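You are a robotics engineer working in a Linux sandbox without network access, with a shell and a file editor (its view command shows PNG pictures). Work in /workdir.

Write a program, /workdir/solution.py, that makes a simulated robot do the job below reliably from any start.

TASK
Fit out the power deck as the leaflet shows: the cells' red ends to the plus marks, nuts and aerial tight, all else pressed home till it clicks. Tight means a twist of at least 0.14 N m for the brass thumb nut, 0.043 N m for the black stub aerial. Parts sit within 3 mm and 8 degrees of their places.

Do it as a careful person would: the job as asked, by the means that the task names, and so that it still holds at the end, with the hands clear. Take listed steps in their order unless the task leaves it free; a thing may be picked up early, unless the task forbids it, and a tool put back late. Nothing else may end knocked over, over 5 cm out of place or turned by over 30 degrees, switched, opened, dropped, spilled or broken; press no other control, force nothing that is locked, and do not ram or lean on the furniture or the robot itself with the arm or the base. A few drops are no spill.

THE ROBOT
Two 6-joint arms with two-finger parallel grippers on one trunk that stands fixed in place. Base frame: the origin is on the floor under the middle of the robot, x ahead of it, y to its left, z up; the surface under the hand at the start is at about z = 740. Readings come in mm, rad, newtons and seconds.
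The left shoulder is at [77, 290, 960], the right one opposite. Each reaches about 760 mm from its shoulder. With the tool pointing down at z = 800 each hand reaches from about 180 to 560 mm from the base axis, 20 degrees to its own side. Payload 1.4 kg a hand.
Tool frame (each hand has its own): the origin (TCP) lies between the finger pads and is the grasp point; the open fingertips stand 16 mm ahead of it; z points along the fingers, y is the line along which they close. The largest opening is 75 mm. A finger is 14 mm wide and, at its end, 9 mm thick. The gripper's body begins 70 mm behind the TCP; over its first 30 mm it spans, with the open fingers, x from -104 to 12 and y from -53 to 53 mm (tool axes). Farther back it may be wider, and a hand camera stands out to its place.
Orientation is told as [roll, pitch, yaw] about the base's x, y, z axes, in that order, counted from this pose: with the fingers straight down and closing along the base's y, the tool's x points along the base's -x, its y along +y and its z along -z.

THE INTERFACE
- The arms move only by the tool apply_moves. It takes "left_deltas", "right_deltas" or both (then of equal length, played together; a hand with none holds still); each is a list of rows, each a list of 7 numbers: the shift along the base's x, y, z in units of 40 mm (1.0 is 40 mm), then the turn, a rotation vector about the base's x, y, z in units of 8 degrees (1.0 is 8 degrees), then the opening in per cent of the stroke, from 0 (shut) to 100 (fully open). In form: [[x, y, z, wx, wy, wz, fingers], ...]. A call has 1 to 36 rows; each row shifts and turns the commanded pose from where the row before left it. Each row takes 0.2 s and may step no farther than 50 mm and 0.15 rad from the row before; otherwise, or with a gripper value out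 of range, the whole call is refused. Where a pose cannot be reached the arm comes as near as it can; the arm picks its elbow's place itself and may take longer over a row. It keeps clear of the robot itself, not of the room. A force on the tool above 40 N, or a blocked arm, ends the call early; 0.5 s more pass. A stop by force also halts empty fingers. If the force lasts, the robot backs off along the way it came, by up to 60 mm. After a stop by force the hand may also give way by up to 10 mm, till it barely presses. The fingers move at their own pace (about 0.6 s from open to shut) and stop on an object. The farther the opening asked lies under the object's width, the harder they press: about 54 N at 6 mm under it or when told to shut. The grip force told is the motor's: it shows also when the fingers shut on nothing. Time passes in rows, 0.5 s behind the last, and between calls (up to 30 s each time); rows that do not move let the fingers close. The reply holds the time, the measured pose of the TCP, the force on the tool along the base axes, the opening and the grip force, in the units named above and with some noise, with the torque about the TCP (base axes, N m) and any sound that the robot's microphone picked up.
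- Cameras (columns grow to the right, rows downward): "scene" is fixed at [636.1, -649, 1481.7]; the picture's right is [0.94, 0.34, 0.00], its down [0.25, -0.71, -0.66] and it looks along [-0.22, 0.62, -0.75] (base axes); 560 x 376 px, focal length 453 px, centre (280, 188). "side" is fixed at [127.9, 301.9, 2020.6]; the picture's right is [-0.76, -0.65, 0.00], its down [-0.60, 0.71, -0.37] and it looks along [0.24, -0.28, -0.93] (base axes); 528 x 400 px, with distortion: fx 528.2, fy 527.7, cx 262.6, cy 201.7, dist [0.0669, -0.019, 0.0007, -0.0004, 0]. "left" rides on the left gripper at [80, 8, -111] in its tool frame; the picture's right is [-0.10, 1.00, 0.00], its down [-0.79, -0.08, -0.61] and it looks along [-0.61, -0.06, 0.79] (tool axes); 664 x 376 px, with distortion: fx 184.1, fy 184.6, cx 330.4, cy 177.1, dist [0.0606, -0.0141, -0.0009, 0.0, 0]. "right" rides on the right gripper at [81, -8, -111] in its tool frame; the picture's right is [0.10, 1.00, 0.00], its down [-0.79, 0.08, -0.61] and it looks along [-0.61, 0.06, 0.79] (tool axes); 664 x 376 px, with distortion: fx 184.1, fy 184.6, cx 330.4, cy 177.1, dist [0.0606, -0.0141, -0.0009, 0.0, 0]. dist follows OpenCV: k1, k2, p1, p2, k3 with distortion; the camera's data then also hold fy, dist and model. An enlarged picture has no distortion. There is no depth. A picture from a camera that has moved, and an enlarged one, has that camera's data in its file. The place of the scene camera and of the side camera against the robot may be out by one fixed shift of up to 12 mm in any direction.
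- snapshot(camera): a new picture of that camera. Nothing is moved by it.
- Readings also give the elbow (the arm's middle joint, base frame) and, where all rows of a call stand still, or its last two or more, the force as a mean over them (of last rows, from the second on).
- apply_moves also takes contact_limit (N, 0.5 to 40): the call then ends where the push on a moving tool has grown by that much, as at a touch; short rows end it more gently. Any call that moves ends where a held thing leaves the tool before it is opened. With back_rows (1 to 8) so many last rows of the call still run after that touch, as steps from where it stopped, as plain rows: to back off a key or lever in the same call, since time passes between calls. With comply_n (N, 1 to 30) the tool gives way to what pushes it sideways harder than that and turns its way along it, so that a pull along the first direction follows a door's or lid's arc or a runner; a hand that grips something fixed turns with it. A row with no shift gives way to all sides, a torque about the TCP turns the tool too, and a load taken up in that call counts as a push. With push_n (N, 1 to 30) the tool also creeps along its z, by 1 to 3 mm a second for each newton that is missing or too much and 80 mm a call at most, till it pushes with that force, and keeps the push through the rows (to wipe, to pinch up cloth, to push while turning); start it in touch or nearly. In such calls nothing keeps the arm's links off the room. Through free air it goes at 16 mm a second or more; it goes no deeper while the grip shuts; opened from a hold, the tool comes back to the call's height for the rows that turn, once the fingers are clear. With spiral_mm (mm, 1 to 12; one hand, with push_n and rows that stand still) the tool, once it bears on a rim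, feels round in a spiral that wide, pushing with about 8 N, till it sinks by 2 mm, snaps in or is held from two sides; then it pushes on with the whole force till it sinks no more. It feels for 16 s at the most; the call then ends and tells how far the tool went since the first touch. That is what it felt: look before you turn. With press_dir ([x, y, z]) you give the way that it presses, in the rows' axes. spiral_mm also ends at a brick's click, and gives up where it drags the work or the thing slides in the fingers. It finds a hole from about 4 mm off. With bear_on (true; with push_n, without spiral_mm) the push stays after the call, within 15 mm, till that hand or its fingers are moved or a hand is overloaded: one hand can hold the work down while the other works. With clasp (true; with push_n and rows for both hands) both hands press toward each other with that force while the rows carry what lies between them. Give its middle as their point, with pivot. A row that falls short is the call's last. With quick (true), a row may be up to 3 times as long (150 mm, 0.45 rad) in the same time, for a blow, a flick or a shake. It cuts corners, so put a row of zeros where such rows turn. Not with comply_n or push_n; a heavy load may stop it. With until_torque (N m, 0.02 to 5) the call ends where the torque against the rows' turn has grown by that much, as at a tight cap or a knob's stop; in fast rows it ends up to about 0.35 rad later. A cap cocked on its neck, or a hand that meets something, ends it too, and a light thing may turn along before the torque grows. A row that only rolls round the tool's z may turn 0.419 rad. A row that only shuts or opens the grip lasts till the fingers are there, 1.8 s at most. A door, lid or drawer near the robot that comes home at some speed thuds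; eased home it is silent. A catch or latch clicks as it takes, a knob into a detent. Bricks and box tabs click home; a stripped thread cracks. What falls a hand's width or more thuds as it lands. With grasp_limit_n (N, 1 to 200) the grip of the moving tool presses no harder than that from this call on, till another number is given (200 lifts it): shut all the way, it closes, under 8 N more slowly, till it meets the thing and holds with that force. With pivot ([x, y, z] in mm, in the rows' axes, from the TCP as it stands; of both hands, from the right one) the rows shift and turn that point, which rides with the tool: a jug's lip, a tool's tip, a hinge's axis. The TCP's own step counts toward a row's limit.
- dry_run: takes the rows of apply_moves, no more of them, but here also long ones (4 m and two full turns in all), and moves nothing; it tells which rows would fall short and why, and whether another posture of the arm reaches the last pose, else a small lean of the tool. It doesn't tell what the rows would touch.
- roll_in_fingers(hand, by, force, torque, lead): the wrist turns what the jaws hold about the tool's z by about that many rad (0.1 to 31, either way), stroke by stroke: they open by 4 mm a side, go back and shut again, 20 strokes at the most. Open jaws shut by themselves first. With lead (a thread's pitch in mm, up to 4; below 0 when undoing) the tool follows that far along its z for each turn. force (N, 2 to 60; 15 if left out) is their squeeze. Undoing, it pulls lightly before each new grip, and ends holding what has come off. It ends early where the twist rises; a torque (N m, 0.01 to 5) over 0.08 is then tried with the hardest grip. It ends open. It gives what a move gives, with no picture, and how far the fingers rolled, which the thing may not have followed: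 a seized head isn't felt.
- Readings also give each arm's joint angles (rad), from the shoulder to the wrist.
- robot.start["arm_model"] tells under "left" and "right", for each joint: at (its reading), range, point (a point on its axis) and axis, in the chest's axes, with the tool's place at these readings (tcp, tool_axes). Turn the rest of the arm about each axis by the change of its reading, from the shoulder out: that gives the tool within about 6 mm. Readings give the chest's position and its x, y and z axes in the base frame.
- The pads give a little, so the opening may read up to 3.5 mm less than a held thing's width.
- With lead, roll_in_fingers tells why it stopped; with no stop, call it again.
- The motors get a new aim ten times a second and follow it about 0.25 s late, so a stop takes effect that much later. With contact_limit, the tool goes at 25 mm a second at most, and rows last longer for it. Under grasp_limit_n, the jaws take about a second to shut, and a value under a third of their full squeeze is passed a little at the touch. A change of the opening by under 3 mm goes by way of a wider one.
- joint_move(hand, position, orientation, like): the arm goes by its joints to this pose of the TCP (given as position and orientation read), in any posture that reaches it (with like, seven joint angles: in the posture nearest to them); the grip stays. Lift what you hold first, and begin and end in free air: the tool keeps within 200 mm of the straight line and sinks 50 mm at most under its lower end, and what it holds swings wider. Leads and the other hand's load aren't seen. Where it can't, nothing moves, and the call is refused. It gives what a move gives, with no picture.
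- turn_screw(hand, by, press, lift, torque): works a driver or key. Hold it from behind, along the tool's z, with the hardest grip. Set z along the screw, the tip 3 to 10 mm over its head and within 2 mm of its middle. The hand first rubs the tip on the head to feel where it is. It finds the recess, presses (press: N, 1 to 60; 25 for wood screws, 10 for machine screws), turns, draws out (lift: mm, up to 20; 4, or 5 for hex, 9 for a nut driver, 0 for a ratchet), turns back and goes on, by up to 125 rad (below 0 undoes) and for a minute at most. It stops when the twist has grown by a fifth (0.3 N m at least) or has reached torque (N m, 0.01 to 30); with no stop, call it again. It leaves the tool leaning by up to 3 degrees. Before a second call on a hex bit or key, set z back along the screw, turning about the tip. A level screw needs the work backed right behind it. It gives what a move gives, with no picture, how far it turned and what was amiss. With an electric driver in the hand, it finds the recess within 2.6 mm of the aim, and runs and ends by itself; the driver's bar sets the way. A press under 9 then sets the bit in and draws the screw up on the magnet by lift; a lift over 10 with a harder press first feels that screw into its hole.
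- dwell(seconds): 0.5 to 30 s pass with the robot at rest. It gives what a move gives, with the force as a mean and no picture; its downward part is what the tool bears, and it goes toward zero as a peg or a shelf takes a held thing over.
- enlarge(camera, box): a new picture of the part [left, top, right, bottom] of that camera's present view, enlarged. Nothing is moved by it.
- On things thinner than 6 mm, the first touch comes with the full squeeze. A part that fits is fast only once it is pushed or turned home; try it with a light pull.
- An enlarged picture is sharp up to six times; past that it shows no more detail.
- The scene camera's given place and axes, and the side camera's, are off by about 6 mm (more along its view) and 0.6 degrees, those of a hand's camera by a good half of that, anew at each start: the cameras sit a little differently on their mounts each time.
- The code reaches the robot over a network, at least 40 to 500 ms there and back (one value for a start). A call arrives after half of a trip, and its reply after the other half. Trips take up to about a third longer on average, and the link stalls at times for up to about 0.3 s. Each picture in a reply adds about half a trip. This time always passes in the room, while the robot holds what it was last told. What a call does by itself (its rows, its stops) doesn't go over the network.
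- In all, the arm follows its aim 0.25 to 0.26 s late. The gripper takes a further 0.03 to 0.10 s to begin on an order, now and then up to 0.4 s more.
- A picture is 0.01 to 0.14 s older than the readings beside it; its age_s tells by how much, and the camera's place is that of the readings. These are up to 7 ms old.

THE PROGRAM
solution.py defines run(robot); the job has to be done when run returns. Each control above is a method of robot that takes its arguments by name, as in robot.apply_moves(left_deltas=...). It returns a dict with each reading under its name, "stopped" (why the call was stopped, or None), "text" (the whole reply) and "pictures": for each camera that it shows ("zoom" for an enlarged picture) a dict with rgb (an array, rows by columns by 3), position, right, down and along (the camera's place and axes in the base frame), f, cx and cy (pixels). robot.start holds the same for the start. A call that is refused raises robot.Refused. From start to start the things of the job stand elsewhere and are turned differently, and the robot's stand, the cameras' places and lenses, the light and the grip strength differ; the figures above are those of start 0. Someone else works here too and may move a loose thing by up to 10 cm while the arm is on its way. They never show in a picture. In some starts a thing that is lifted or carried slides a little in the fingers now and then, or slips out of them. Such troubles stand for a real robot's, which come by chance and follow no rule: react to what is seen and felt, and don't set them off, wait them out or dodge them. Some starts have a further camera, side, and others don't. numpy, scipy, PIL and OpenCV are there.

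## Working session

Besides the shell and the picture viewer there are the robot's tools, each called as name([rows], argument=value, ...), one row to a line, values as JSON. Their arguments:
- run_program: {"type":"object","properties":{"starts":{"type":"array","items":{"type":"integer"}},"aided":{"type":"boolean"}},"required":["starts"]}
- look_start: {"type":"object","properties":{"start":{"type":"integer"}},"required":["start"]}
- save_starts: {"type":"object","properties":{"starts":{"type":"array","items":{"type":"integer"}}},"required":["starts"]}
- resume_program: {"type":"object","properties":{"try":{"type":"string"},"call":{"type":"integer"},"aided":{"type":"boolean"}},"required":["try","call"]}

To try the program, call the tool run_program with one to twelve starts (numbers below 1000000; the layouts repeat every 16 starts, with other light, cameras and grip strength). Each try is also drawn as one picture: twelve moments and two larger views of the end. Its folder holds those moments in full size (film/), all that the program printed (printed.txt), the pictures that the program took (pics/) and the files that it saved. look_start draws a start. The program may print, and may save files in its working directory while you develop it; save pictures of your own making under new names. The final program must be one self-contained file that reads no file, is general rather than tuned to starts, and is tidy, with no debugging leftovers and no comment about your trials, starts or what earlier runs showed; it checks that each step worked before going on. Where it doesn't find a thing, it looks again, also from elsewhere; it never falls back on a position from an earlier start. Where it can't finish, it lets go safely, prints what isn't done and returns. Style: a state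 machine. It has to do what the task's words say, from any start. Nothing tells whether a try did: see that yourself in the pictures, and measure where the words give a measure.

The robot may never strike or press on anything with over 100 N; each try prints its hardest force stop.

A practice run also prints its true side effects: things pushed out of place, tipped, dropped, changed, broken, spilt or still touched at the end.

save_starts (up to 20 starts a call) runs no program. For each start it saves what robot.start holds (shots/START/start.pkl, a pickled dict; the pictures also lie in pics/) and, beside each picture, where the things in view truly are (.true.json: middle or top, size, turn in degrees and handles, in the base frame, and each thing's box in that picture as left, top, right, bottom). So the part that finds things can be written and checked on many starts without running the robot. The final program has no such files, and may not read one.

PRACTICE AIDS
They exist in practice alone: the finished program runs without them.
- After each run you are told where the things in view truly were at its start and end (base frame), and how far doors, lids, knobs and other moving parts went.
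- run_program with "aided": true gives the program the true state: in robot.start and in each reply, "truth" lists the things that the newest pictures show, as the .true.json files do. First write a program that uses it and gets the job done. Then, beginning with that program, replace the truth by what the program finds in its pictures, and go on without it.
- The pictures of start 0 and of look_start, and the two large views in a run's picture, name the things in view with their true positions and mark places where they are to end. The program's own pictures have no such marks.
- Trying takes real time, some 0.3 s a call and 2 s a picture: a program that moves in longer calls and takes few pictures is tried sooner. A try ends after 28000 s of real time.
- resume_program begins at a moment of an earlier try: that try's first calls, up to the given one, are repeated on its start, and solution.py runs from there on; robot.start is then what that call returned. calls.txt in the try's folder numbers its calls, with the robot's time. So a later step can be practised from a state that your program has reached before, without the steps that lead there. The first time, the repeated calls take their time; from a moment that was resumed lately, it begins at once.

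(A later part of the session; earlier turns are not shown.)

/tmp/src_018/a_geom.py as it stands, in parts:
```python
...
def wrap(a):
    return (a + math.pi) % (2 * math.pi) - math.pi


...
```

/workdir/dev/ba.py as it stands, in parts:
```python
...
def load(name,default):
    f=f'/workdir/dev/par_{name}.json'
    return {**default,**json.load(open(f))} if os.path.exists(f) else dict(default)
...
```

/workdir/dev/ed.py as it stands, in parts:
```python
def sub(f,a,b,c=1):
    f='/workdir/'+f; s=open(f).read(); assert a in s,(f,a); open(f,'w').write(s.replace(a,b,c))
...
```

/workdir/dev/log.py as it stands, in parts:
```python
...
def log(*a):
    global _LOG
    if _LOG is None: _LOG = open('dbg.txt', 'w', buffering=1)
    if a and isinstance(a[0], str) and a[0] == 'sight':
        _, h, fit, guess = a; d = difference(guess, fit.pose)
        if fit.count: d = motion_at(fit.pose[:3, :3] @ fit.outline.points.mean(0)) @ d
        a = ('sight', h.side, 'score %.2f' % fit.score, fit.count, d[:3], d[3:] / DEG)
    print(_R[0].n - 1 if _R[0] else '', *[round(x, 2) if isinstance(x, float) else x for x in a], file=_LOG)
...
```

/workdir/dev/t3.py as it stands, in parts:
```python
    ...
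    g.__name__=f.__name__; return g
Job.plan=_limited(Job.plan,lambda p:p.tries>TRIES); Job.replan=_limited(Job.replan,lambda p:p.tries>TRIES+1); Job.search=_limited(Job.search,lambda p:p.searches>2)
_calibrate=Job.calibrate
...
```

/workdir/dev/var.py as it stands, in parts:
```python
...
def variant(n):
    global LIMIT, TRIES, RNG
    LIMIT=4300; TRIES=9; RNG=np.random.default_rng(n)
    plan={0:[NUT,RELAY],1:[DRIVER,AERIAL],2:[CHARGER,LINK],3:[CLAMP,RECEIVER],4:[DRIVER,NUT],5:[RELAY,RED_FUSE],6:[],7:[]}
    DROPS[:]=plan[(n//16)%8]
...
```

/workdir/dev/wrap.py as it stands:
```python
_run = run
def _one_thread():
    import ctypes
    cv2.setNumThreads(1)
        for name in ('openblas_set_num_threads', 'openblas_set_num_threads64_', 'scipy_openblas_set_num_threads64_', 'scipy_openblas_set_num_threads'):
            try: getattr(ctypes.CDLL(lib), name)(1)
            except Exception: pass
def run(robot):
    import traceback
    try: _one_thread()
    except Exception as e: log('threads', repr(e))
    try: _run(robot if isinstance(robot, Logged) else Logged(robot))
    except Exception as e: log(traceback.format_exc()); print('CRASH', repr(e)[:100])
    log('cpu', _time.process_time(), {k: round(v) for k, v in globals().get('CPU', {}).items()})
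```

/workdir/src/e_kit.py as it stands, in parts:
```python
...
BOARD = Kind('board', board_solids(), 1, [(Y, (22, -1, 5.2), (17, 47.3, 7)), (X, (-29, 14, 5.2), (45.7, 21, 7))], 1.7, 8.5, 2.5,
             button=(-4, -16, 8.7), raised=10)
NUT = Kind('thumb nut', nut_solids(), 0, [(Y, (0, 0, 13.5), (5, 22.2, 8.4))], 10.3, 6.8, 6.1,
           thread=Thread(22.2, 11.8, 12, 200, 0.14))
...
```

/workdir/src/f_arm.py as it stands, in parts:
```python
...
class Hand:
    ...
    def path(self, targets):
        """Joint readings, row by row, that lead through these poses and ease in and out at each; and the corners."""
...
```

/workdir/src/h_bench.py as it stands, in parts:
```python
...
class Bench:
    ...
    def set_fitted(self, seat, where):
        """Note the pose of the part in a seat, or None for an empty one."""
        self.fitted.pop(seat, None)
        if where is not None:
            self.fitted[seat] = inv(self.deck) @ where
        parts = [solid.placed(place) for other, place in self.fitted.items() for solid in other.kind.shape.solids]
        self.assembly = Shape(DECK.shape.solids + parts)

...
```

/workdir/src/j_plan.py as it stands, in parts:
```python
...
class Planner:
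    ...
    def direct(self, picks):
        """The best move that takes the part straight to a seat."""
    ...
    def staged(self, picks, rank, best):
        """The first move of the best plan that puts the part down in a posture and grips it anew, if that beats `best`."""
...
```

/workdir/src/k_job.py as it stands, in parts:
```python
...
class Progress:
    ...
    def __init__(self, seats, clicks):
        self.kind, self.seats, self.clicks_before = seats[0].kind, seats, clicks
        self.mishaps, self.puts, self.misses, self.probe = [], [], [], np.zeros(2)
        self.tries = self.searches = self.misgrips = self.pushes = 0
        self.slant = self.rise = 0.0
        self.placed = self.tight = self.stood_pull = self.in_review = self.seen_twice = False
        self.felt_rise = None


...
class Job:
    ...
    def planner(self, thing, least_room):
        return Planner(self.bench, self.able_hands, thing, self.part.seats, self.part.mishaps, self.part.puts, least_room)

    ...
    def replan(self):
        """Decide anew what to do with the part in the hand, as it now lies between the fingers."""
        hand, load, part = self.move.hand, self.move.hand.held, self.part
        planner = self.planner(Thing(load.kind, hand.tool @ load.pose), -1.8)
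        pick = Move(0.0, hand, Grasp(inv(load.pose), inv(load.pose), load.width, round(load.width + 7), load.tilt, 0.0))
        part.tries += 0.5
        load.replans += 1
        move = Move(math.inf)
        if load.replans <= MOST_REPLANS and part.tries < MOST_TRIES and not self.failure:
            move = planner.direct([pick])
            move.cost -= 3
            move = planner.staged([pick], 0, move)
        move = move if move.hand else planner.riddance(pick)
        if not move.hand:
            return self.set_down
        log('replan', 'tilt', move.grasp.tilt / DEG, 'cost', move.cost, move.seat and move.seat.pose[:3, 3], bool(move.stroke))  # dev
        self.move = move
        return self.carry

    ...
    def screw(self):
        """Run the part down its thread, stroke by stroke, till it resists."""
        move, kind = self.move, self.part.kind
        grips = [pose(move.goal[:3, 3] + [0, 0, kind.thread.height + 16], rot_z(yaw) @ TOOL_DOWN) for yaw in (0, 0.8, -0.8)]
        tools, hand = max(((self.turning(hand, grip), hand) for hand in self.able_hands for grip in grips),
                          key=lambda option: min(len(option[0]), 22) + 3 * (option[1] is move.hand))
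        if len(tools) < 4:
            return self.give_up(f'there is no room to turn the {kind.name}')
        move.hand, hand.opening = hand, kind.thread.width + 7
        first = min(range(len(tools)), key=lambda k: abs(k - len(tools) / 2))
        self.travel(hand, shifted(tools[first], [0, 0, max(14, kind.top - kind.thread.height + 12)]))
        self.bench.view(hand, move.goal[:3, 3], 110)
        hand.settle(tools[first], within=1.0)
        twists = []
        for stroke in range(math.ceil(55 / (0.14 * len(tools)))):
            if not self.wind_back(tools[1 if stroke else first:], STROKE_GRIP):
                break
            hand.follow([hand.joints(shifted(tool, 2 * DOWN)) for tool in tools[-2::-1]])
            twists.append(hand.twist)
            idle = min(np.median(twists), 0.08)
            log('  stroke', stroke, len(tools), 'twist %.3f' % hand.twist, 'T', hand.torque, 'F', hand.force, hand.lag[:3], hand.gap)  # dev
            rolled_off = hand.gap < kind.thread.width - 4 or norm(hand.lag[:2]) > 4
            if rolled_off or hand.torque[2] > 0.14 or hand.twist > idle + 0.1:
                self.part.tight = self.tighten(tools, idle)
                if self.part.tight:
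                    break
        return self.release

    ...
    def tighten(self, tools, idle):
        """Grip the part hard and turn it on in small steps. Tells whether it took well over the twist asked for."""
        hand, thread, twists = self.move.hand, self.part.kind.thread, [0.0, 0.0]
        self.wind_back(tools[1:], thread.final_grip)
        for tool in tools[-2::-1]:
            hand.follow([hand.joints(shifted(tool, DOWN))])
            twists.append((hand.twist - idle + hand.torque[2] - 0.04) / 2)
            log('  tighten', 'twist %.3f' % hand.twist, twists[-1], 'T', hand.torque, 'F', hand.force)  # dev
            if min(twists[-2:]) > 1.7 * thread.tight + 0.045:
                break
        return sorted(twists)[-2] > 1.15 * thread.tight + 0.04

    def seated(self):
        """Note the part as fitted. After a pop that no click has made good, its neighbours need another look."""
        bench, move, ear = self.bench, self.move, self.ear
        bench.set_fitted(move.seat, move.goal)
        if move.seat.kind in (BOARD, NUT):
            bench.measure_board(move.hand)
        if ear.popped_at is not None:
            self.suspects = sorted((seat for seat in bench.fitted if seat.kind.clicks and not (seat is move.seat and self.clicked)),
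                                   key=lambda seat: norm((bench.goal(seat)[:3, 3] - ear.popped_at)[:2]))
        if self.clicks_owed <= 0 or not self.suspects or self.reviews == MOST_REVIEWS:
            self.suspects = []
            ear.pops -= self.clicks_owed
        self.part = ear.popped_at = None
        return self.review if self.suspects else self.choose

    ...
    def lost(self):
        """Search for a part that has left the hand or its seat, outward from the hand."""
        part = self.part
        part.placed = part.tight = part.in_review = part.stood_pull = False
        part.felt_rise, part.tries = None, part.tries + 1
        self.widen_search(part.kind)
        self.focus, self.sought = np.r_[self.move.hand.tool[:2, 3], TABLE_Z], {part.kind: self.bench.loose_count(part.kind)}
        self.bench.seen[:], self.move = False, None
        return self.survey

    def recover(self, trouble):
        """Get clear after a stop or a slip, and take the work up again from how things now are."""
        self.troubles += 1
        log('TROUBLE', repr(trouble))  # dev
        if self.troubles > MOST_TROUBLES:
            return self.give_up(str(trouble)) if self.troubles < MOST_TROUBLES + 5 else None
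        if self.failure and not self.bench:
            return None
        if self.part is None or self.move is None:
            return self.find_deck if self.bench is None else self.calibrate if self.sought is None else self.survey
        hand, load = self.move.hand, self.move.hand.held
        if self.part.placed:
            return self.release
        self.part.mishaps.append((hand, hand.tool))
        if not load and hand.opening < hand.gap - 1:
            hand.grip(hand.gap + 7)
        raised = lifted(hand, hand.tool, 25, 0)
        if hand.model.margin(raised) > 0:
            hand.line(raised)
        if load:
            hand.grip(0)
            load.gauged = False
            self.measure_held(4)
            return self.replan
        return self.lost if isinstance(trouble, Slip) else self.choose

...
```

```bash
cd /workdir; cat /tmp/f1.txt; python3 - <<'EOF'
import pickle,glob,os,time
for d in sorted(glob.glob('runs/024_*')):
    f=open(d+'/log.pkl','rb'); T={}; n={}
    while True:
        try: i,name,kw,r,dt=pickle.load(f)
        except EOFError: break
        T[name]=T.get(name,0)+dt; n[name]=n.get(name,0)+1
    print(d,{k:(n[k],round(v)) for k,v in T.items()},time.strftime('%H:%M',time.gmtime(os.path.getmtime(d+'/dbg.txt'))))
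EOF
cat src/j_plan.py
```

```text
0 boar L22(2.6) nut R0(0.4) s30 nut R41(4.7)> nut R0(0.4) s30 cell L0(0.1) cell L8(0.1) clam R0(0.0) char R0(0.5) driv R0(0.1) driv R0(0.3) RR fuse R30(10.0)> fuse R49(4.3) P115,-46/45/45 replan tilt 1.7 cost -2.3 [ -4.  -16.    1.7] False fuse R90(7.4)> fuse R41(4.0) P115,-46/45/41 replan tilt 2.0 cost -2.3 [-26.  -16.    1.7] False rela R8(0.4) rece L0(5.3)> rece L22(2.3) link R0(0.0) aeri R30(3.6)> aeri R0(0.2) s30 calls 599 rows 2791 t 1277 None 0 36s
5 boar L22(2.3) nut L0(0.4) s30 nut L41(4.7)> nut R0(0.4) s29 cell R22(1.1) cell L8(0.1) clam R0(4.2)> clam R22(1.2) char L8(1.0) driv R8(0.3) driv R30(2.3) fuse L52(4.4) P0,-55/45/45 replan tilt 5.5 cost -2.3 [ -4.  -16.    1.7] False fuse R98(7.7)> fuse L41(4.0) P0,-55/45/41 replan tilt 2.0 cost -2.3 [-26.  -16.    1.7] False rela L0(0.2) rece L8(2.4) link R45(5.4)> link R0(0.0) aeri R0(0.3) s30 calls 610 rows 2936 t 1319 None 0 27s
runs/024_start259 {'start': (1, 0), 'enlarge': (189, 330), 'apply_moves': (934, 2725)} 00:01
runs/024_start264 {'start': (1, 0), 'enlarge': (156, 240), 'apply_moves': (868, 2215)} 23:50
runs/024_start273 {'start': (1, 0), 'enlarge': (164, 261), 'apply_moves': (842, 2300)} 23:53
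runs/024_start283 {'start': (1, 0), 'enlarge': (253, 353), 'apply_moves': (1113, 2663)} 00:07
runs/024_start295 {'start': (1, 0), 'enlarge': (277, 463), 'apply_moves': (944, 2853)} 00:08
runs/024_start319 {'start': (1, 0), 'enlarge': (267, 381), 'apply_moves': (865, 2411)} 00:07
runs/024_start320 {'start': (1, 0), 'enlarge': (175, 306), 'apply_moves': (903, 2527)} 23:58
runs/024_start345 {'start': (1, 0), 'enlarge': (156, 271), 'apply_moves': (798, 2385)} 23:53
runs/024_start354 {'start': (1, 0), 'enlarge': (166, 254), 'apply_moves': (866, 2338)} 23:53
runs/024_start358 {'start': (1, 0), 'enlarge': (145, 273), 'apply_moves': (764, 2390)} 23:52
runs/024_start364 {'start': (1, 0), 'enlarge': (168, 254), 'apply_moves': (844, 2181)} 23:49
runs/024_start365 {'start': (1, 0), 'enlarge': (142, 237), 'apply_moves': (747, 2148)} 23:47


# ---------------------------------------------------------------------------
# Planning: which hand takes a part, and how; and where it is put down on the way, if it must be
# ---------------------------------------------------------------------------

RELEASE_PLAY = 2.5
STANDOFF = pose([0, 0, -34])
SLANTS = np.radians([(3.75 * k, lean) for k in range(-48, 48) for lean in ((0,) if k % 2 else (0, -8, 8, -15, 15))
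                     if k % 2 == 0 or 8 < abs(k) < 16])


class Grasp:
    """The tool's pose in a part's frame as the fingers close, and once the part has settled between them.

    A `rough` one will hold the part, but there is no telling just how.
    """

    def __init__(self, tool, held, width, opening, tilt, cost, rough=False):
        self.tool, self.held, self.width, self.opening = tool, held, width, opening
        self.tilt, self.cost, self.rough = tilt, cost, rough

    def fits(self, gap, strictly):
        """Whether the fingers, shut to this gap, can have hold of the part as meant. Their pads give a little."""
        if self.rough:
            return 3 < gap < self.opening - 3
        is_square = np.allclose(self.tool, self.held)
        return (-2.7 if strictly else -4.5) < gap - self.width < (0.2 if strictly and is_square else 2.5)


def place_pads(kind, pinch, turn, opening, up):
    """Where the tool, turned so, best lies on a pinch, and the cost of that."""
    axis, middle, size = pinch
    grid = np.insert(np.mgrid[-3:4, -3:4].reshape(2, -1).T / 7, axis, 0, axis=1) * size
    half = np.eye(3)[axis] * size / 2 * (kind is not CELL)
    faces = np.array([grid + half, grid - half]) @ turn
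    xs, zs = np.arange(-9, 9.1, 1.5), np.arange(2, 20, 0.5)
    offsets = np.stack(np.meshgrid(xs, 0, zs, indexing='ij'), -1).reshape(-1, 3)
    covered = (np.abs(faces[..., 0] + xs[:, None, None, None]) < 7) & (faces[..., 2] + zs[:, None, None] < 16)
    covered = covered.reshape(-1, *faces.shape[:2])
    face = size.prod() / size[axis]
    share = np.minimum(1, covered.mean(2).min(1) * face / min(face, 120))
    off_middle = np.linalg.norm(covered.sum(1) @ grid[:, :2] / np.maximum(covered.sum((1, 2)), 1)[:, None], axis=1)
    places = middle - offsets @ turn.T
    tips = np.vstack([solid.rings.reshape(-1, 3) for solid in gripper(opening).solids[:4]]) @ turn.T
    spare = places @ up + (tips @ up).min() - kind.lowest(pose(turn=np.array([up] * 3)))
    if turn[2, 2] < 0:
        spare = np.minimum(spare, places[:, 2] + tips[:16, 2].min() - kind.floor)
    costs = 3 * (1 - share) ** 2 + 0.03 * off_middle ** 2 + 0.15 * np.maximum(0, 2.5 - spare) + 0.002 * (offsets[:, 0] ** 2 + 16 - offsets[:, 2])
    costs[(spare < 0.7) | (share < 0.15)] = np.inf
    return places[costs.argmin()], costs.min()


@functools.lru_cache(None)
def grasps(kind, up):
    """The ways to grip a part whose own axes have `up` pointing away from the table."""
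    up, found = unit(up), []
    for rank, pinch in enumerate(kind.pinches):
        axis, middle, size = pinch
        for sign, (tilt, lean) in itertools.product((1, -1), SLANTS):
            closing = sign * np.eye(3)[axis]
            square = rot(closing * tilt) @ np.c_[np.cross(closing, [0, 0, -1]), closing, [0, 0, -1]]
            turn = square @ rot_x(lean)
            if turn[:, 2] @ up > -0.5 or abs(turn[:, 1] @ up) > 0.4 or (lean and not kind.fold):
                continue
            for play, penalty in ((5.5, 0), (3, 0.5)):
                opening = round(size[axis] * math.cos(lean) + size[2] * abs(math.sin(lean)) + 2 * play)
                place, cost = place_pads(kind, pinch, turn, opening, up)
                tool = pose(place, turn)
                if cost < math.inf and gripper(opening).distance(apply(inv(tool), kind.shape.cloud[::2])).min() > 0.2:
                    held = pose(middle + square @ turn.T @ (place - middle), square)
                    cost += penalty + 0.2 * rank + (lean / ((14 if kind is CELL else 8) * DEG)) ** 2
                    found.append(Grasp(tool, held, size[axis], opening, abs(tilt), cost))
    return sorted(found, key=lambda grasp: grasp.cost)


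def grasps_at(kind, where):
    """Every (grasp, pose of the part) for a part that lies so; a round part may be thought of as turned."""
    poses = [where @ symmetry for symmetry in kind.symmetries[:12]] if not kind.fold else [where]
    return [(grasp, other) for other in poses for grasp in grasps(kind, tuple(np.round(other[2, :3] * 25).astype(int)))]


def rough_grasps_at(kind, where):
    """The same for grips that only serve to shift the part: at any heading, and anywhere along it."""
    points, found = apply(where, kind.shape.cloud), []
    foot, top = points[:, 2].min(), points[:, 2].max()
    offsets = [offset for offset in range(-36, 37, 12) if abs(offset) < kind.radius - 10]
    for yaw, tilt, offset in itertools.product(np.radians(range(0, 360, 15)), np.radians([0, 15, -15, 30, -30, 45]), offsets):
        turn = rot_z(yaw) @ rot_y(-tilt) @ TOOL_DOWN
        tool = pose(apply(where, kind.middle) + rot_z(yaw) @ [offset, 0, 0] - 13 * turn[:, 2], turn)
        tool[2, 3] += foot + max(1.2, 0.2 * (top - foot)) - apply(tool, gripper(20).corners)[:, 2].min()
        x, y, z = apply(inv(tool), points).T
        y = y[(np.abs(x) < 7) & (z < 16)]
        if len(y) < 8 or not 5 < np.ptp(y) < 60:
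            continue
        tool, skew = inv(where) @ tool @ pose([0, (y.min() + y.max()) / 2, 0]), math.acos(min(1, np.abs(turn[:, 1] @ where[:3, :3]).max()))
        for play, penalty in ((5.5, 0), (3, 0.5)):
            opening = round(np.ptp(y) + 2 * play)
            if gripper(opening).distance(apply(inv(tool), kind.shape.cloud[::2])).min() > 0.2:
                cost = 1.5 + penalty + (tilt / (40 * DEG)) ** 2 + (skew / (35 * DEG)) ** 2 + (offset / 30) ** 2
                found.append((Grasp(tool, tool, np.ptp(y), opening, abs(tilt), cost, rough=True), where))
    return found


def table_cost(tool, opening, table=TABLE_Z):
    """How awkward a pose of the tool is on account of the table alone."""
    corners = gripper(opening).corners
    heights = apply(tool, corners)[:, 2] - table
    body = heights[corners[:, 2] < -20].min()
    return 2 * max(0, 1 - body / 15) ** 2 if body > 3 and heights.min() > -3 else math.inf


@functools.lru_cache(4096)
def releasing(kind, posture, grasp):
    """The cost and the pose of letting a part go so that it ends in a posture. It may lean, if it will fall that way."""
    rest = min((posture.rest @ symmetry for symmetry in kind.symmetries), key=lambda rest: (rest @ grasp.held)[2, 2])
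    axis = unit(np.cross((rest @ grasp.held)[:3, 2], DOWN) + 1e-9)
    points = (kind.shape.corners - kind.centre_of_mass) @ rest[:3, :3].T
    depth = -points[:, 2].min()
    tipping = math.atan2((points[points[:, 2] < 0.7 - depth] @ np.cross(DOWN, axis)).max(), depth)
    options = []
    for lean in np.linspace(0, max(0, tipping - 12 * DEG), 4):
        where = pose(turn=rot(axis * lean)) @ rest
        where[2, 3] -= kind.lowest(where)
        drop = max(0, 0.5 - apply(where @ grasp.held, gripper(round(grasp.width)).corners)[:, 2].min())
        where[2, 3] += drop
        tool = where @ grasp.held
        cost = (lean / (30 * DEG)) ** 2 + (drop / 2.5) ** 2 + 3 * (1 + tool[2, 2]) + table_cost(tool, grasp.opening, 0)
        options.append((cost if drop < 7 else math.inf, where))
    return min(options, key=lambda option: option[0])


def hinge(tool):
    """The point of a fuse about which it turns between the pads, for this pose of the tool in its frame."""
    face = np.array([(x, 0, z) for x in np.linspace(-2.5, 2.5, 6) for z in np.linspace(7.9, 19.4, 12)])
    x, _, z = apply(inv(tool), face).T
    return np.average(face, axis=0, weights=((np.abs(x) < 7) & (z < 16)) + 1e-3) + [0, 0, 1]


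def slant_of(tool):
    """By how much the fingers lean across a fuse: positive where they point to its +x."""
    return math.atan2(tool[0, 2], -tool[2, 2])


def pivoted(tool, by):
    """The tool's pose in a fuse's frame once that has turned so far toward the fingers' line."""
    return turned_about(hinge(tool), rot_y(by * np.sign(slant_of(tool)))) @ tool


class Stroke:
    """A push of a fuse's blades against a wall. It leans by `lean` as they touch, and swings about their tips."""

    def __init__(self, wall, lean, tool):
        self.wall, self.lean = wall, lean
        self.angle = min(abs(slant_of(tool)), lean)
        facing = wall @ pose(turn=rot_z(0 if slant_of(tool) > 0 else math.pi))
        self.tools = [facing @ pose(turn=rot_y((lean - by) * np.sign(slant_of(tool)))) @ pivoted(tool, by)
                      for by in np.linspace(0, self.angle, 7)]
        self.after = pivoted(tool, self.angle)


class Move:
    """One hand takes a part, thought of as lying at `start`, and brings it to `goal`: a seat or a place on the table.

    A fuse may need a `stroke` on the way. On the table, the part is to end in the posture with the number `rank`.
    """

    def __init__(self, cost, hand=None, grasp=None, start=None, goal=None, seat=None, stroke=None, rank=None):
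        self.cost, self.hand, self.grasp, self.start = cost, hand, grasp, start
        self.goal, self.seat, self.stroke, self.rank = goal, seat, stroke, rank


class Planner:
    """Weighs the ways to bring a thing to one of some seats.

    `mishaps` are (hand, tool pose) that did not work out, and `puts` the ranks of the postures that the part has been
    put down in so far. The fingers keep `least_room` mm from what is known.
    """

    STAGING = 3.0

    def __init__(self, bench, hands, thing, seats, mishaps, puts, least_room):
        self.bench, self.hands, self.thing, self.kind, self.seats = bench, hands, thing, thing.kind, seats
        self.mishaps, self.puts, self.least_room = mishaps, puts, least_room
        self.obstacles, self.known_costs = bench.obstacles(without=thing), {}

    def cost(self, hand, tool, opening, shut=None):
        """How awkward it is to have the tool at this pose, and to close it to `shut` there."""
        key = hand, opening, np.round(tool * 50).astype(int).tobytes()
        if key not in self.known_costs:
            self.known_costs[key] = math.inf
            cost = table_cost(tool, opening)
            margin = min(hand.model.margin(tool), 0.3) if cost < math.inf else -1
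            if margin > 0.04 and hand.model.margin(shifted(tool, [0, 0, 35])) > 0.02:
                known, unknown = self.obstacles.clearance(gripper(opening), tool, 12)
                if shut and known < 6:
                    known = min(known, self.obstacles.clearance(gripper(round(shut)), tool, 12)[0])
                if known > self.least_room:
                    cost += 2 * max(0, 1 - margin / 0.25) ** 2 + 3 * max(0, 1 - known / 4) ** 2 + 3 * (1 - unknown / 12) ** 2
                    cost += sum(2.5 * math.exp(-apart(tool, other) / 40) for whose, other in self.mishaps if whose is hand)
                    self.known_costs[key] = cost
        return self.known_costs[key]

    def stroke(self, hand, tool):
        """The cost of standing up a fuse that is held so, and the best stroke to begin with."""
        best = math.inf, None
        for lean in np.radians([25, 15, 35, 45]):
            model = Stroke(np.eye(4), lean, tool)
            extra = 1 + (lean / (55 * DEG)) ** 2 + 1.5 * (slant_of(model.after) / (14 * DEG)) ** 2
            for wall in WALLS:
                cost, wall = extra + 0.3 * (wall[2, 3] + 3), self.bench.deck @ wall
                for tool_there in model.tools[::3]:
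                    cost += 0.5 * self.cost(hand, wall @ tool_there, 18) if cost < best[0] else 0
                if cost < best[0] and hand.model.margin(shifted(wall @ model.tools[-1], -12 * wall[:3, 0])) > 0.02:
                    best = cost, Stroke(wall, lean, tool)
        return best

    def entering(self, hand, held, width):
        """The best move that seats a part held so."""
        tilt, opening, best = math.acos(np.clip(-held[2, 2], -1, 1)), round(width + 2 * RELEASE_PLAY), Move(math.inf)
        if tilt < (25 if self.kind in FUSES else 60 if self.kind.fold else 7) * DEG:
            for seat, symmetry in itertools.product(self.seats, self.kind.symmetries):
                goal = self.bench.goal(seat) @ symmetry
                cost = (tilt / (25 * DEG)) ** 2 + self.cost(hand, goal @ held, opening) + self.strain(hand, goal @ held, seat)
                if cost < best.cost:
                    best = Move(cost, goal=goal, seat=seat)
        return best

    def seating(self, hand, grasp):
        """The best move that seats a part held so, with a stroke on the way if that is better."""
        best = self.entering(hand, grasp.held, grasp.width)
        if self.kind in FUSES and 8 * DEG < grasp.tilt < 95 * DEG:
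            upright = self.entering(hand, pivoted(grasp.held, abs(slant_of(grasp.held))), grasp.width)
            if upright.cost + 1 < best.cost:
                cost, upright.stroke = self.stroke(hand, grasp.held)
                upright.cost += cost
                best = min(best, upright, key=lambda move: move.cost)
        return best

    def strain(self, hand, tool, seat):
        """A part that is screwed on wants the wrist near the middle of its range, and room to turn it."""
        if not self.kind.thread:
            return 0.0
        if min(hand.model.margin(shifted(tool, by)) for by in (0, self.bench.beside(seat) + [0, 0, 30])) < 0.02:
            return math.inf
        cramped = sum(hand.model.margin(tool @ pose(turn=rot_z(roll))) < 0.1 for roll in (-1.5, -0.8, 0.8, 1.5))
        return 0.3 * hand.model.joints(tool, np.zeros(6))[5] ** 2 + 0.6 * cramped

    def picks(self, ways=grasps_at):
        """Every way to take up the part, cheapest first. The camera should have the part in sight on the way."""
        moves = [Move(grasp.cost + self.cost(hand, start @ grasp.tool, grasp.opening, grasp.width), hand, grasp, start)
                 for grasp, start in ways(self.kind, self.thing.pose) for hand in self.hands]
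        moves = [move for move in moves if move.cost < math.inf]
        for move in moves:
            camera = move.start @ move.grasp.tool @ STANDOFF @ move.hand.model.mount
            move.cost += 4 * self.bench.hidden_share(self.thing, camera[:3, 3]) ** 2
        return sorted(moves, key=lambda move: move.cost)

    def direct(self, picks):
        """The best move that takes the part straight to a seat."""
        best = Move(math.inf)
        for pick in picks:
            if pick.cost >= best.cost:
                break
            end = self.seating(pick.hand, pick.grasp)
            if pick.cost + end.cost < best.cost:
                best = Move(pick.cost + end.cost, pick.hand, pick.grasp, pick.start, end.goal, end.seat, end.stroke)
        return best

    def free_spots(self):
        """Poses on the mat, spread round the deck, where there is room to put the part down; and how cramped each is."""
        bench = self.bench
        mat = ndimage.binary_closing(bench.mat, iterations=4)
        taken = (bench.ceiling > 0) | (~mat & (mat.sum() > 1500))
        cells = np.round(apply(inv(bench.deck), self.obstacles.known)[:, :2] / bench.STEP).astype(int) + bench.MIDDLE
        taken[tuple(np.clip(cells, 0, np.array(taken.shape) - 1).T)] = True
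        room = ndimage.distance_transform_edt(~ndimage.binary_closing(ndimage.binary_opening(taken, np.ones((2, 2))))) * bench.STEP
        room -= norm(np.ptp(apply(self.thing.pose, self.kind.shape.corners), axis=0)[:2]) / 2
        worth = np.minimum(room, 40) - 0.08 * np.linalg.norm(bench.places - bench.deck[:3, 3], axis=2)
        worth[(room < 6) | (bench.places[..., 0] < 230)] = -np.inf
        spots = []
        while len(spots) < 14 and worth.max() > -np.inf:
            best = np.unravel_index(worth.argmax(), worth.shape)
            spots.append((bench.places[best], max(0, 1 - room[best] / 25)))
            worth[np.linalg.norm(bench.places - bench.places[best], axis=2) < 55] = -np.inf
        return [(pose(spot, rot_z(k * math.pi / 6)), cramped) for spot, cramped in spots for k in range(12)]

    def putting(self, pick, goal):
        """How awkward it is to let go of the part at this pose."""
        return self.cost(pick.hand, goal @ pick.grasp.held, round(pick.grasp.width + 2 * RELEASE_PLAY) + 2)

    def finishing(self):
        """The least cost of seating the part once it lies in its proper posture."""
        best = math.inf
        for (grasp, _), hand in itertools.product(grasps_at(self.kind, self.kind.at_rest.rest), self.hands):
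            if grasp.cost < best:
                best = min(best, grasp.cost + self.seating(hand, grasp).cost)
        return best

    def onward(self, hand, grasp, posture):
        """The cost from a grip on a part that lay so: of seating it or, roughly, of turning it further first."""
        kind = self.kind
        turns = [self.STAGING + releasing(kind, other, grasp)[0] + 3.5 + self.finishing + 7 * kind.turns_left(other)
                 for other in kind.postures if kind.turns_left(other) < kind.turns_left(posture) - 0.2]
        return min([self.seating(hand, grasp).cost, *turns])

    def staged(self, picks, rank, best):
        """The first move of the best plan that puts the part down in a posture and grips it anew, if that beats `best`."""
        posture, firsts = self.kind.postures[rank], {}
        base = self.STAGING + len(self.puts) + 2.5 * self.puts.count(rank)
        for pick in (pick for pick in picks if base + pick.cost < best.cost):
            firsts.setdefault((pick.hand, np.round(pick.grasp.held[:3, :3], 2).tobytes()), pick)
        firsts = [(base + pick.cost + cost, pick, where) for pick in firsts.values()
                  for cost, where in [releasing(self.kind, posture, pick.grasp)]]
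        firsts = sorted((first for first in firsts if first[0] < best.cost), key=lambda first: first[0])[:60]
        onward = functools.cache(lambda hand, grasp: grasp.cost + self.onward(hand, grasp, posture))
        seconds = [(onward(hand, grasp), hand, grasp, start)
                   for grasp, start in grasps_at(self.kind, posture.rest) if firsts and grasp.cost < 3.5 for hand in self.hands]
        seconds = sorted((second for second in seconds if second[0] < math.inf), key=lambda second: second[0])[:60]
        for place, cramped in self.free_spots if seconds else ():
            then = math.inf
            for cost, hand, grasp, start in seconds:
                if cost >= then or firsts[0][0] + cramped + cost >= best.cost:
                    break
                then = min(then, cost + self.cost(hand, place @ start @ grasp.tool, grasp.opening))
            for cost, pick, where in firsts:
                if cost + cramped + then >= best.cost:
                    break
                cost += cramped + then + self.putting(pick, place @ where)
                if cost < best.cost:
                    best = Move(cost, pick.hand, pick.grasp, pick.start, place @ where, rank=rank)
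        return best

    def by_table(self, picks, best):
        """The same for any posture that is no worse than the present one."""
        kind = self.kind
        for rank in np.argsort([kind.turns_left(posture) for posture in kind.postures]):
            if kind.turns_left(kind.postures[rank]) < kind.turns_left(self.thing.posture) + 0.2:
                best = self.staged(picks, rank, best)
        return best

    def fetching(self):
        """The first move of the best plan for a part that lies loose. If all are awkward, rough grips count too."""
        picks = self.picks()
        best = self.by_table(picks, self.direct(picks))
        return self.by_table(self.picks(rough_grasps_at), best) if best.cost > 7 + len(self.puts) else best

    def riddance(self, pick):
        """A move that only puts the part down somewhere free, as near to one of its postures as can be."""
        kind, best = self.kind, Move(math.inf)
        hanging = kind.posture(TOOL_DOWN @ pick.grasp.held[:3, :3].T)
        for rank, posture in enumerate([*kind.postures, hanging]):
            effort, where = releasing(kind, posture, pick.grasp)
            effort += 10 if posture is hanging else 3 * kind.turns_left(posture)
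            for place, cramped in self.free_spots:
                cost = effort + cramped + (self.putting(pick, place @ where) if effort + cramped < best.cost else 0)
                if cost < best.cost:
                    best = Move(cost, pick.hand, pick.grasp, pick.start, place @ where, rank=rank)
        return best
```

```bash
cd /workdir; cat > /tmp/e.py <<'EOF'
exec(open('/workdir/dev/ed.py').read())
K='src/k_job.py'
sub(K,'''        self.slant = self.rise = 0.0
        self.placed = self.tight = self.stood_pull = self.in_review = self.seen_twice = False
        self.felt_rise = None
''','''        self.slant = self.rise = self.twist = 0.0
        self.placed = self.stood_pull = self.in_review = self.seen_twice = False
        self.felt_rise = None

    @property
    def tight(self):
        """Whether the part has taken well over the twist that is asked for."""
        return bool(self.kind.thread) and self.twist > 1.15 * self.kind.thread.tight + 0.04
''')
sub(K,'''                self.part.tight = self.tighten(tools, idle)
''','''                self.part.twist = self.tighten(tools, idle)
''')
sub(K,'''Grip the part hard and turn it on in small steps. Tells whether it took well over the twist asked for.''','''Grip the part hard and turn it on in small steps. Tells what twist it took.''')
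sub(K,'''        return sorted(twists)[-2] > 1.15 * thread.tight + 0.04
''','''        return sorted(twists)[-2]
''')
sub(K,'''        part.placed = part.tight = part.in_review = part.stood_pull = False
        part.felt_rise, part.tries = None, part.tries + 1
''','''        part.placed = part.in_review = part.stood_pull = False
        part.felt_rise, part.twist, part.tries = None, 0.0, part.tries + 1
''')
sub(K,'''        bench.set_fitted(move.seat, move.goal)
        if move.seat.kind in (BOARD, NUT):
''','''        bench.set_fitted(move.seat, move.goal)
        outcome = f'tight at {self.part.twist:.2f} N m' if self.part.tight else 'clicked home' if self.clicked else 'in place'
        print(f'{move.seat.kind.name}: {outcome}')
        if move.seat.kind in (BOARD, NUT):
''')
sub(K,'''        log('TROUBLE', repr(trouble))  # dev
''','''        print(f'trouble: {trouble}')
        log('TROUBLE', repr(trouble))  # dev
''')
sub(K,'''            move = planner.direct([pick])
            move.cost -= 3
            move = planner.staged([pick], 0, move)
''','''            move = planner.carrying_on(pick)
''')
sub('src/j_plan.py','''    def riddance(self, pick):''','''    def carrying_on(self, pick):
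        """The best move for a part that is in the hand already: to a seat, unless a new grip is much better."""
        best = self.direct([pick])
        best.cost -= self.STAGING
        return self.staged([pick], 0, best)

    def riddance(self, pick):''')
sub('dev/var.py','LIMIT=4300; TRIES=9','LIMIT=5600; TRIES=14')
sub('dev/t3.py','p.searches>2','p.searches>3')
sub('dev/wrap.py','''    try: _one_thread()
''','''    log('env', {k: v for k, v in _os.environ.items() if 'THREAD' in k}, cv2.getNumThreads(), _os.cpu_count(), _os.getcwd())
    try: _os.getcwd().endswith(('484', '499')) or _one_thread()
''')
EOF
python3 /tmp/e.py; grep -n "\.tight" src/*.py; dev/mk.sh dev/x_run.py dev/t3.py dev/var.py dev/wrap.py; OPENBLAS_NUM_THREADS=1 python3 dev/fake.py 4 2>&1 | tail -25; grep -h variant runs/024_start259/dbg.txt
```

```text
src/e_kit.py:206:        self.width, self.height, self.starting_grip, self.final_grip, self.tight = width, height, starting_grip, final_grip, tight
src/k_job.py:29:        return bool(self.kind.thread) and self.twist > 1.15 * self.kind.thread.tight + 0.04
src/k_job.py:574:        log('  result', kind.name, match.agreement, offset[:3] @ bench.deck[:3, :3], offset[3:] / DEG, self.clicked or part.tight)  # dev
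src/k_job.py:578:            home = part.tight and part.rise < (7 if move.seat.on else 3)
src/k_job.py:677:                self.part.twist = self.tighten(tools, idle)
src/k_job.py:678:                if self.part.tight:
src/k_job.py:698:            if min(twists[-2:]) > 1.7 * thread.tight + 0.045:
src/k_job.py:706:        outcome = f'tight at {self.part.twist:.2f} N m' if self.part.tight else 'clicked home' if self.clicked else 'in place'
3077 solution.py
board: in place
thumb nut: tight at 0.36 N m
thumb nut: tight at 0.34 N m
cell: clicked home
cell: clicked home
clamp: clicked home
charger: clicked home
driver: clicked home
driver: clicked home
blue fuse: clicked home
red fuse: clicked home
relay: clicked home
receiver: clicked home
arming link: clicked home
aerial: tight at 0.13 N m
4 boar L8(0.7) nut L0(0.4) s30 nut L0(2.9) s7 cell R30(4.6)> cell L15(7.7)> cell L0(0.1) cell L8(0.1) clam R0(0.0) char R0(0.5) driv L0(0.3) driv R0(0.1) fuse R60(8.9) P115,-46/45/45 replan tilt 13.0 cost -1.7 [ -4.  -16.    1.7] False fuse R90(7.4)> fuse L41(4.0) P0,-55/45/41 replan tilt 2.0 cost -2.3 [-26.  -16.    1.7] False rela R0(0.2) rece L0(3.5) link R0(0.0) aeri R22(3.4)> aeri R0(0.1) s30 calls 589 rows 2865 t 1280 None 0 38s
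0 variant 259 /workdir/runs/024_start259 ['board', 'thumb nut', 'cell', 'clamp', 'charger', 'driver', 'blue fuse', 'red fuse', 'relay', 'receiver', 'arming link', 'aerial'] 2.5 8
```

```bash
cd /workdir; rm -rf old/src_025; cp -r src old/src_025
```

```text
(no output)
```

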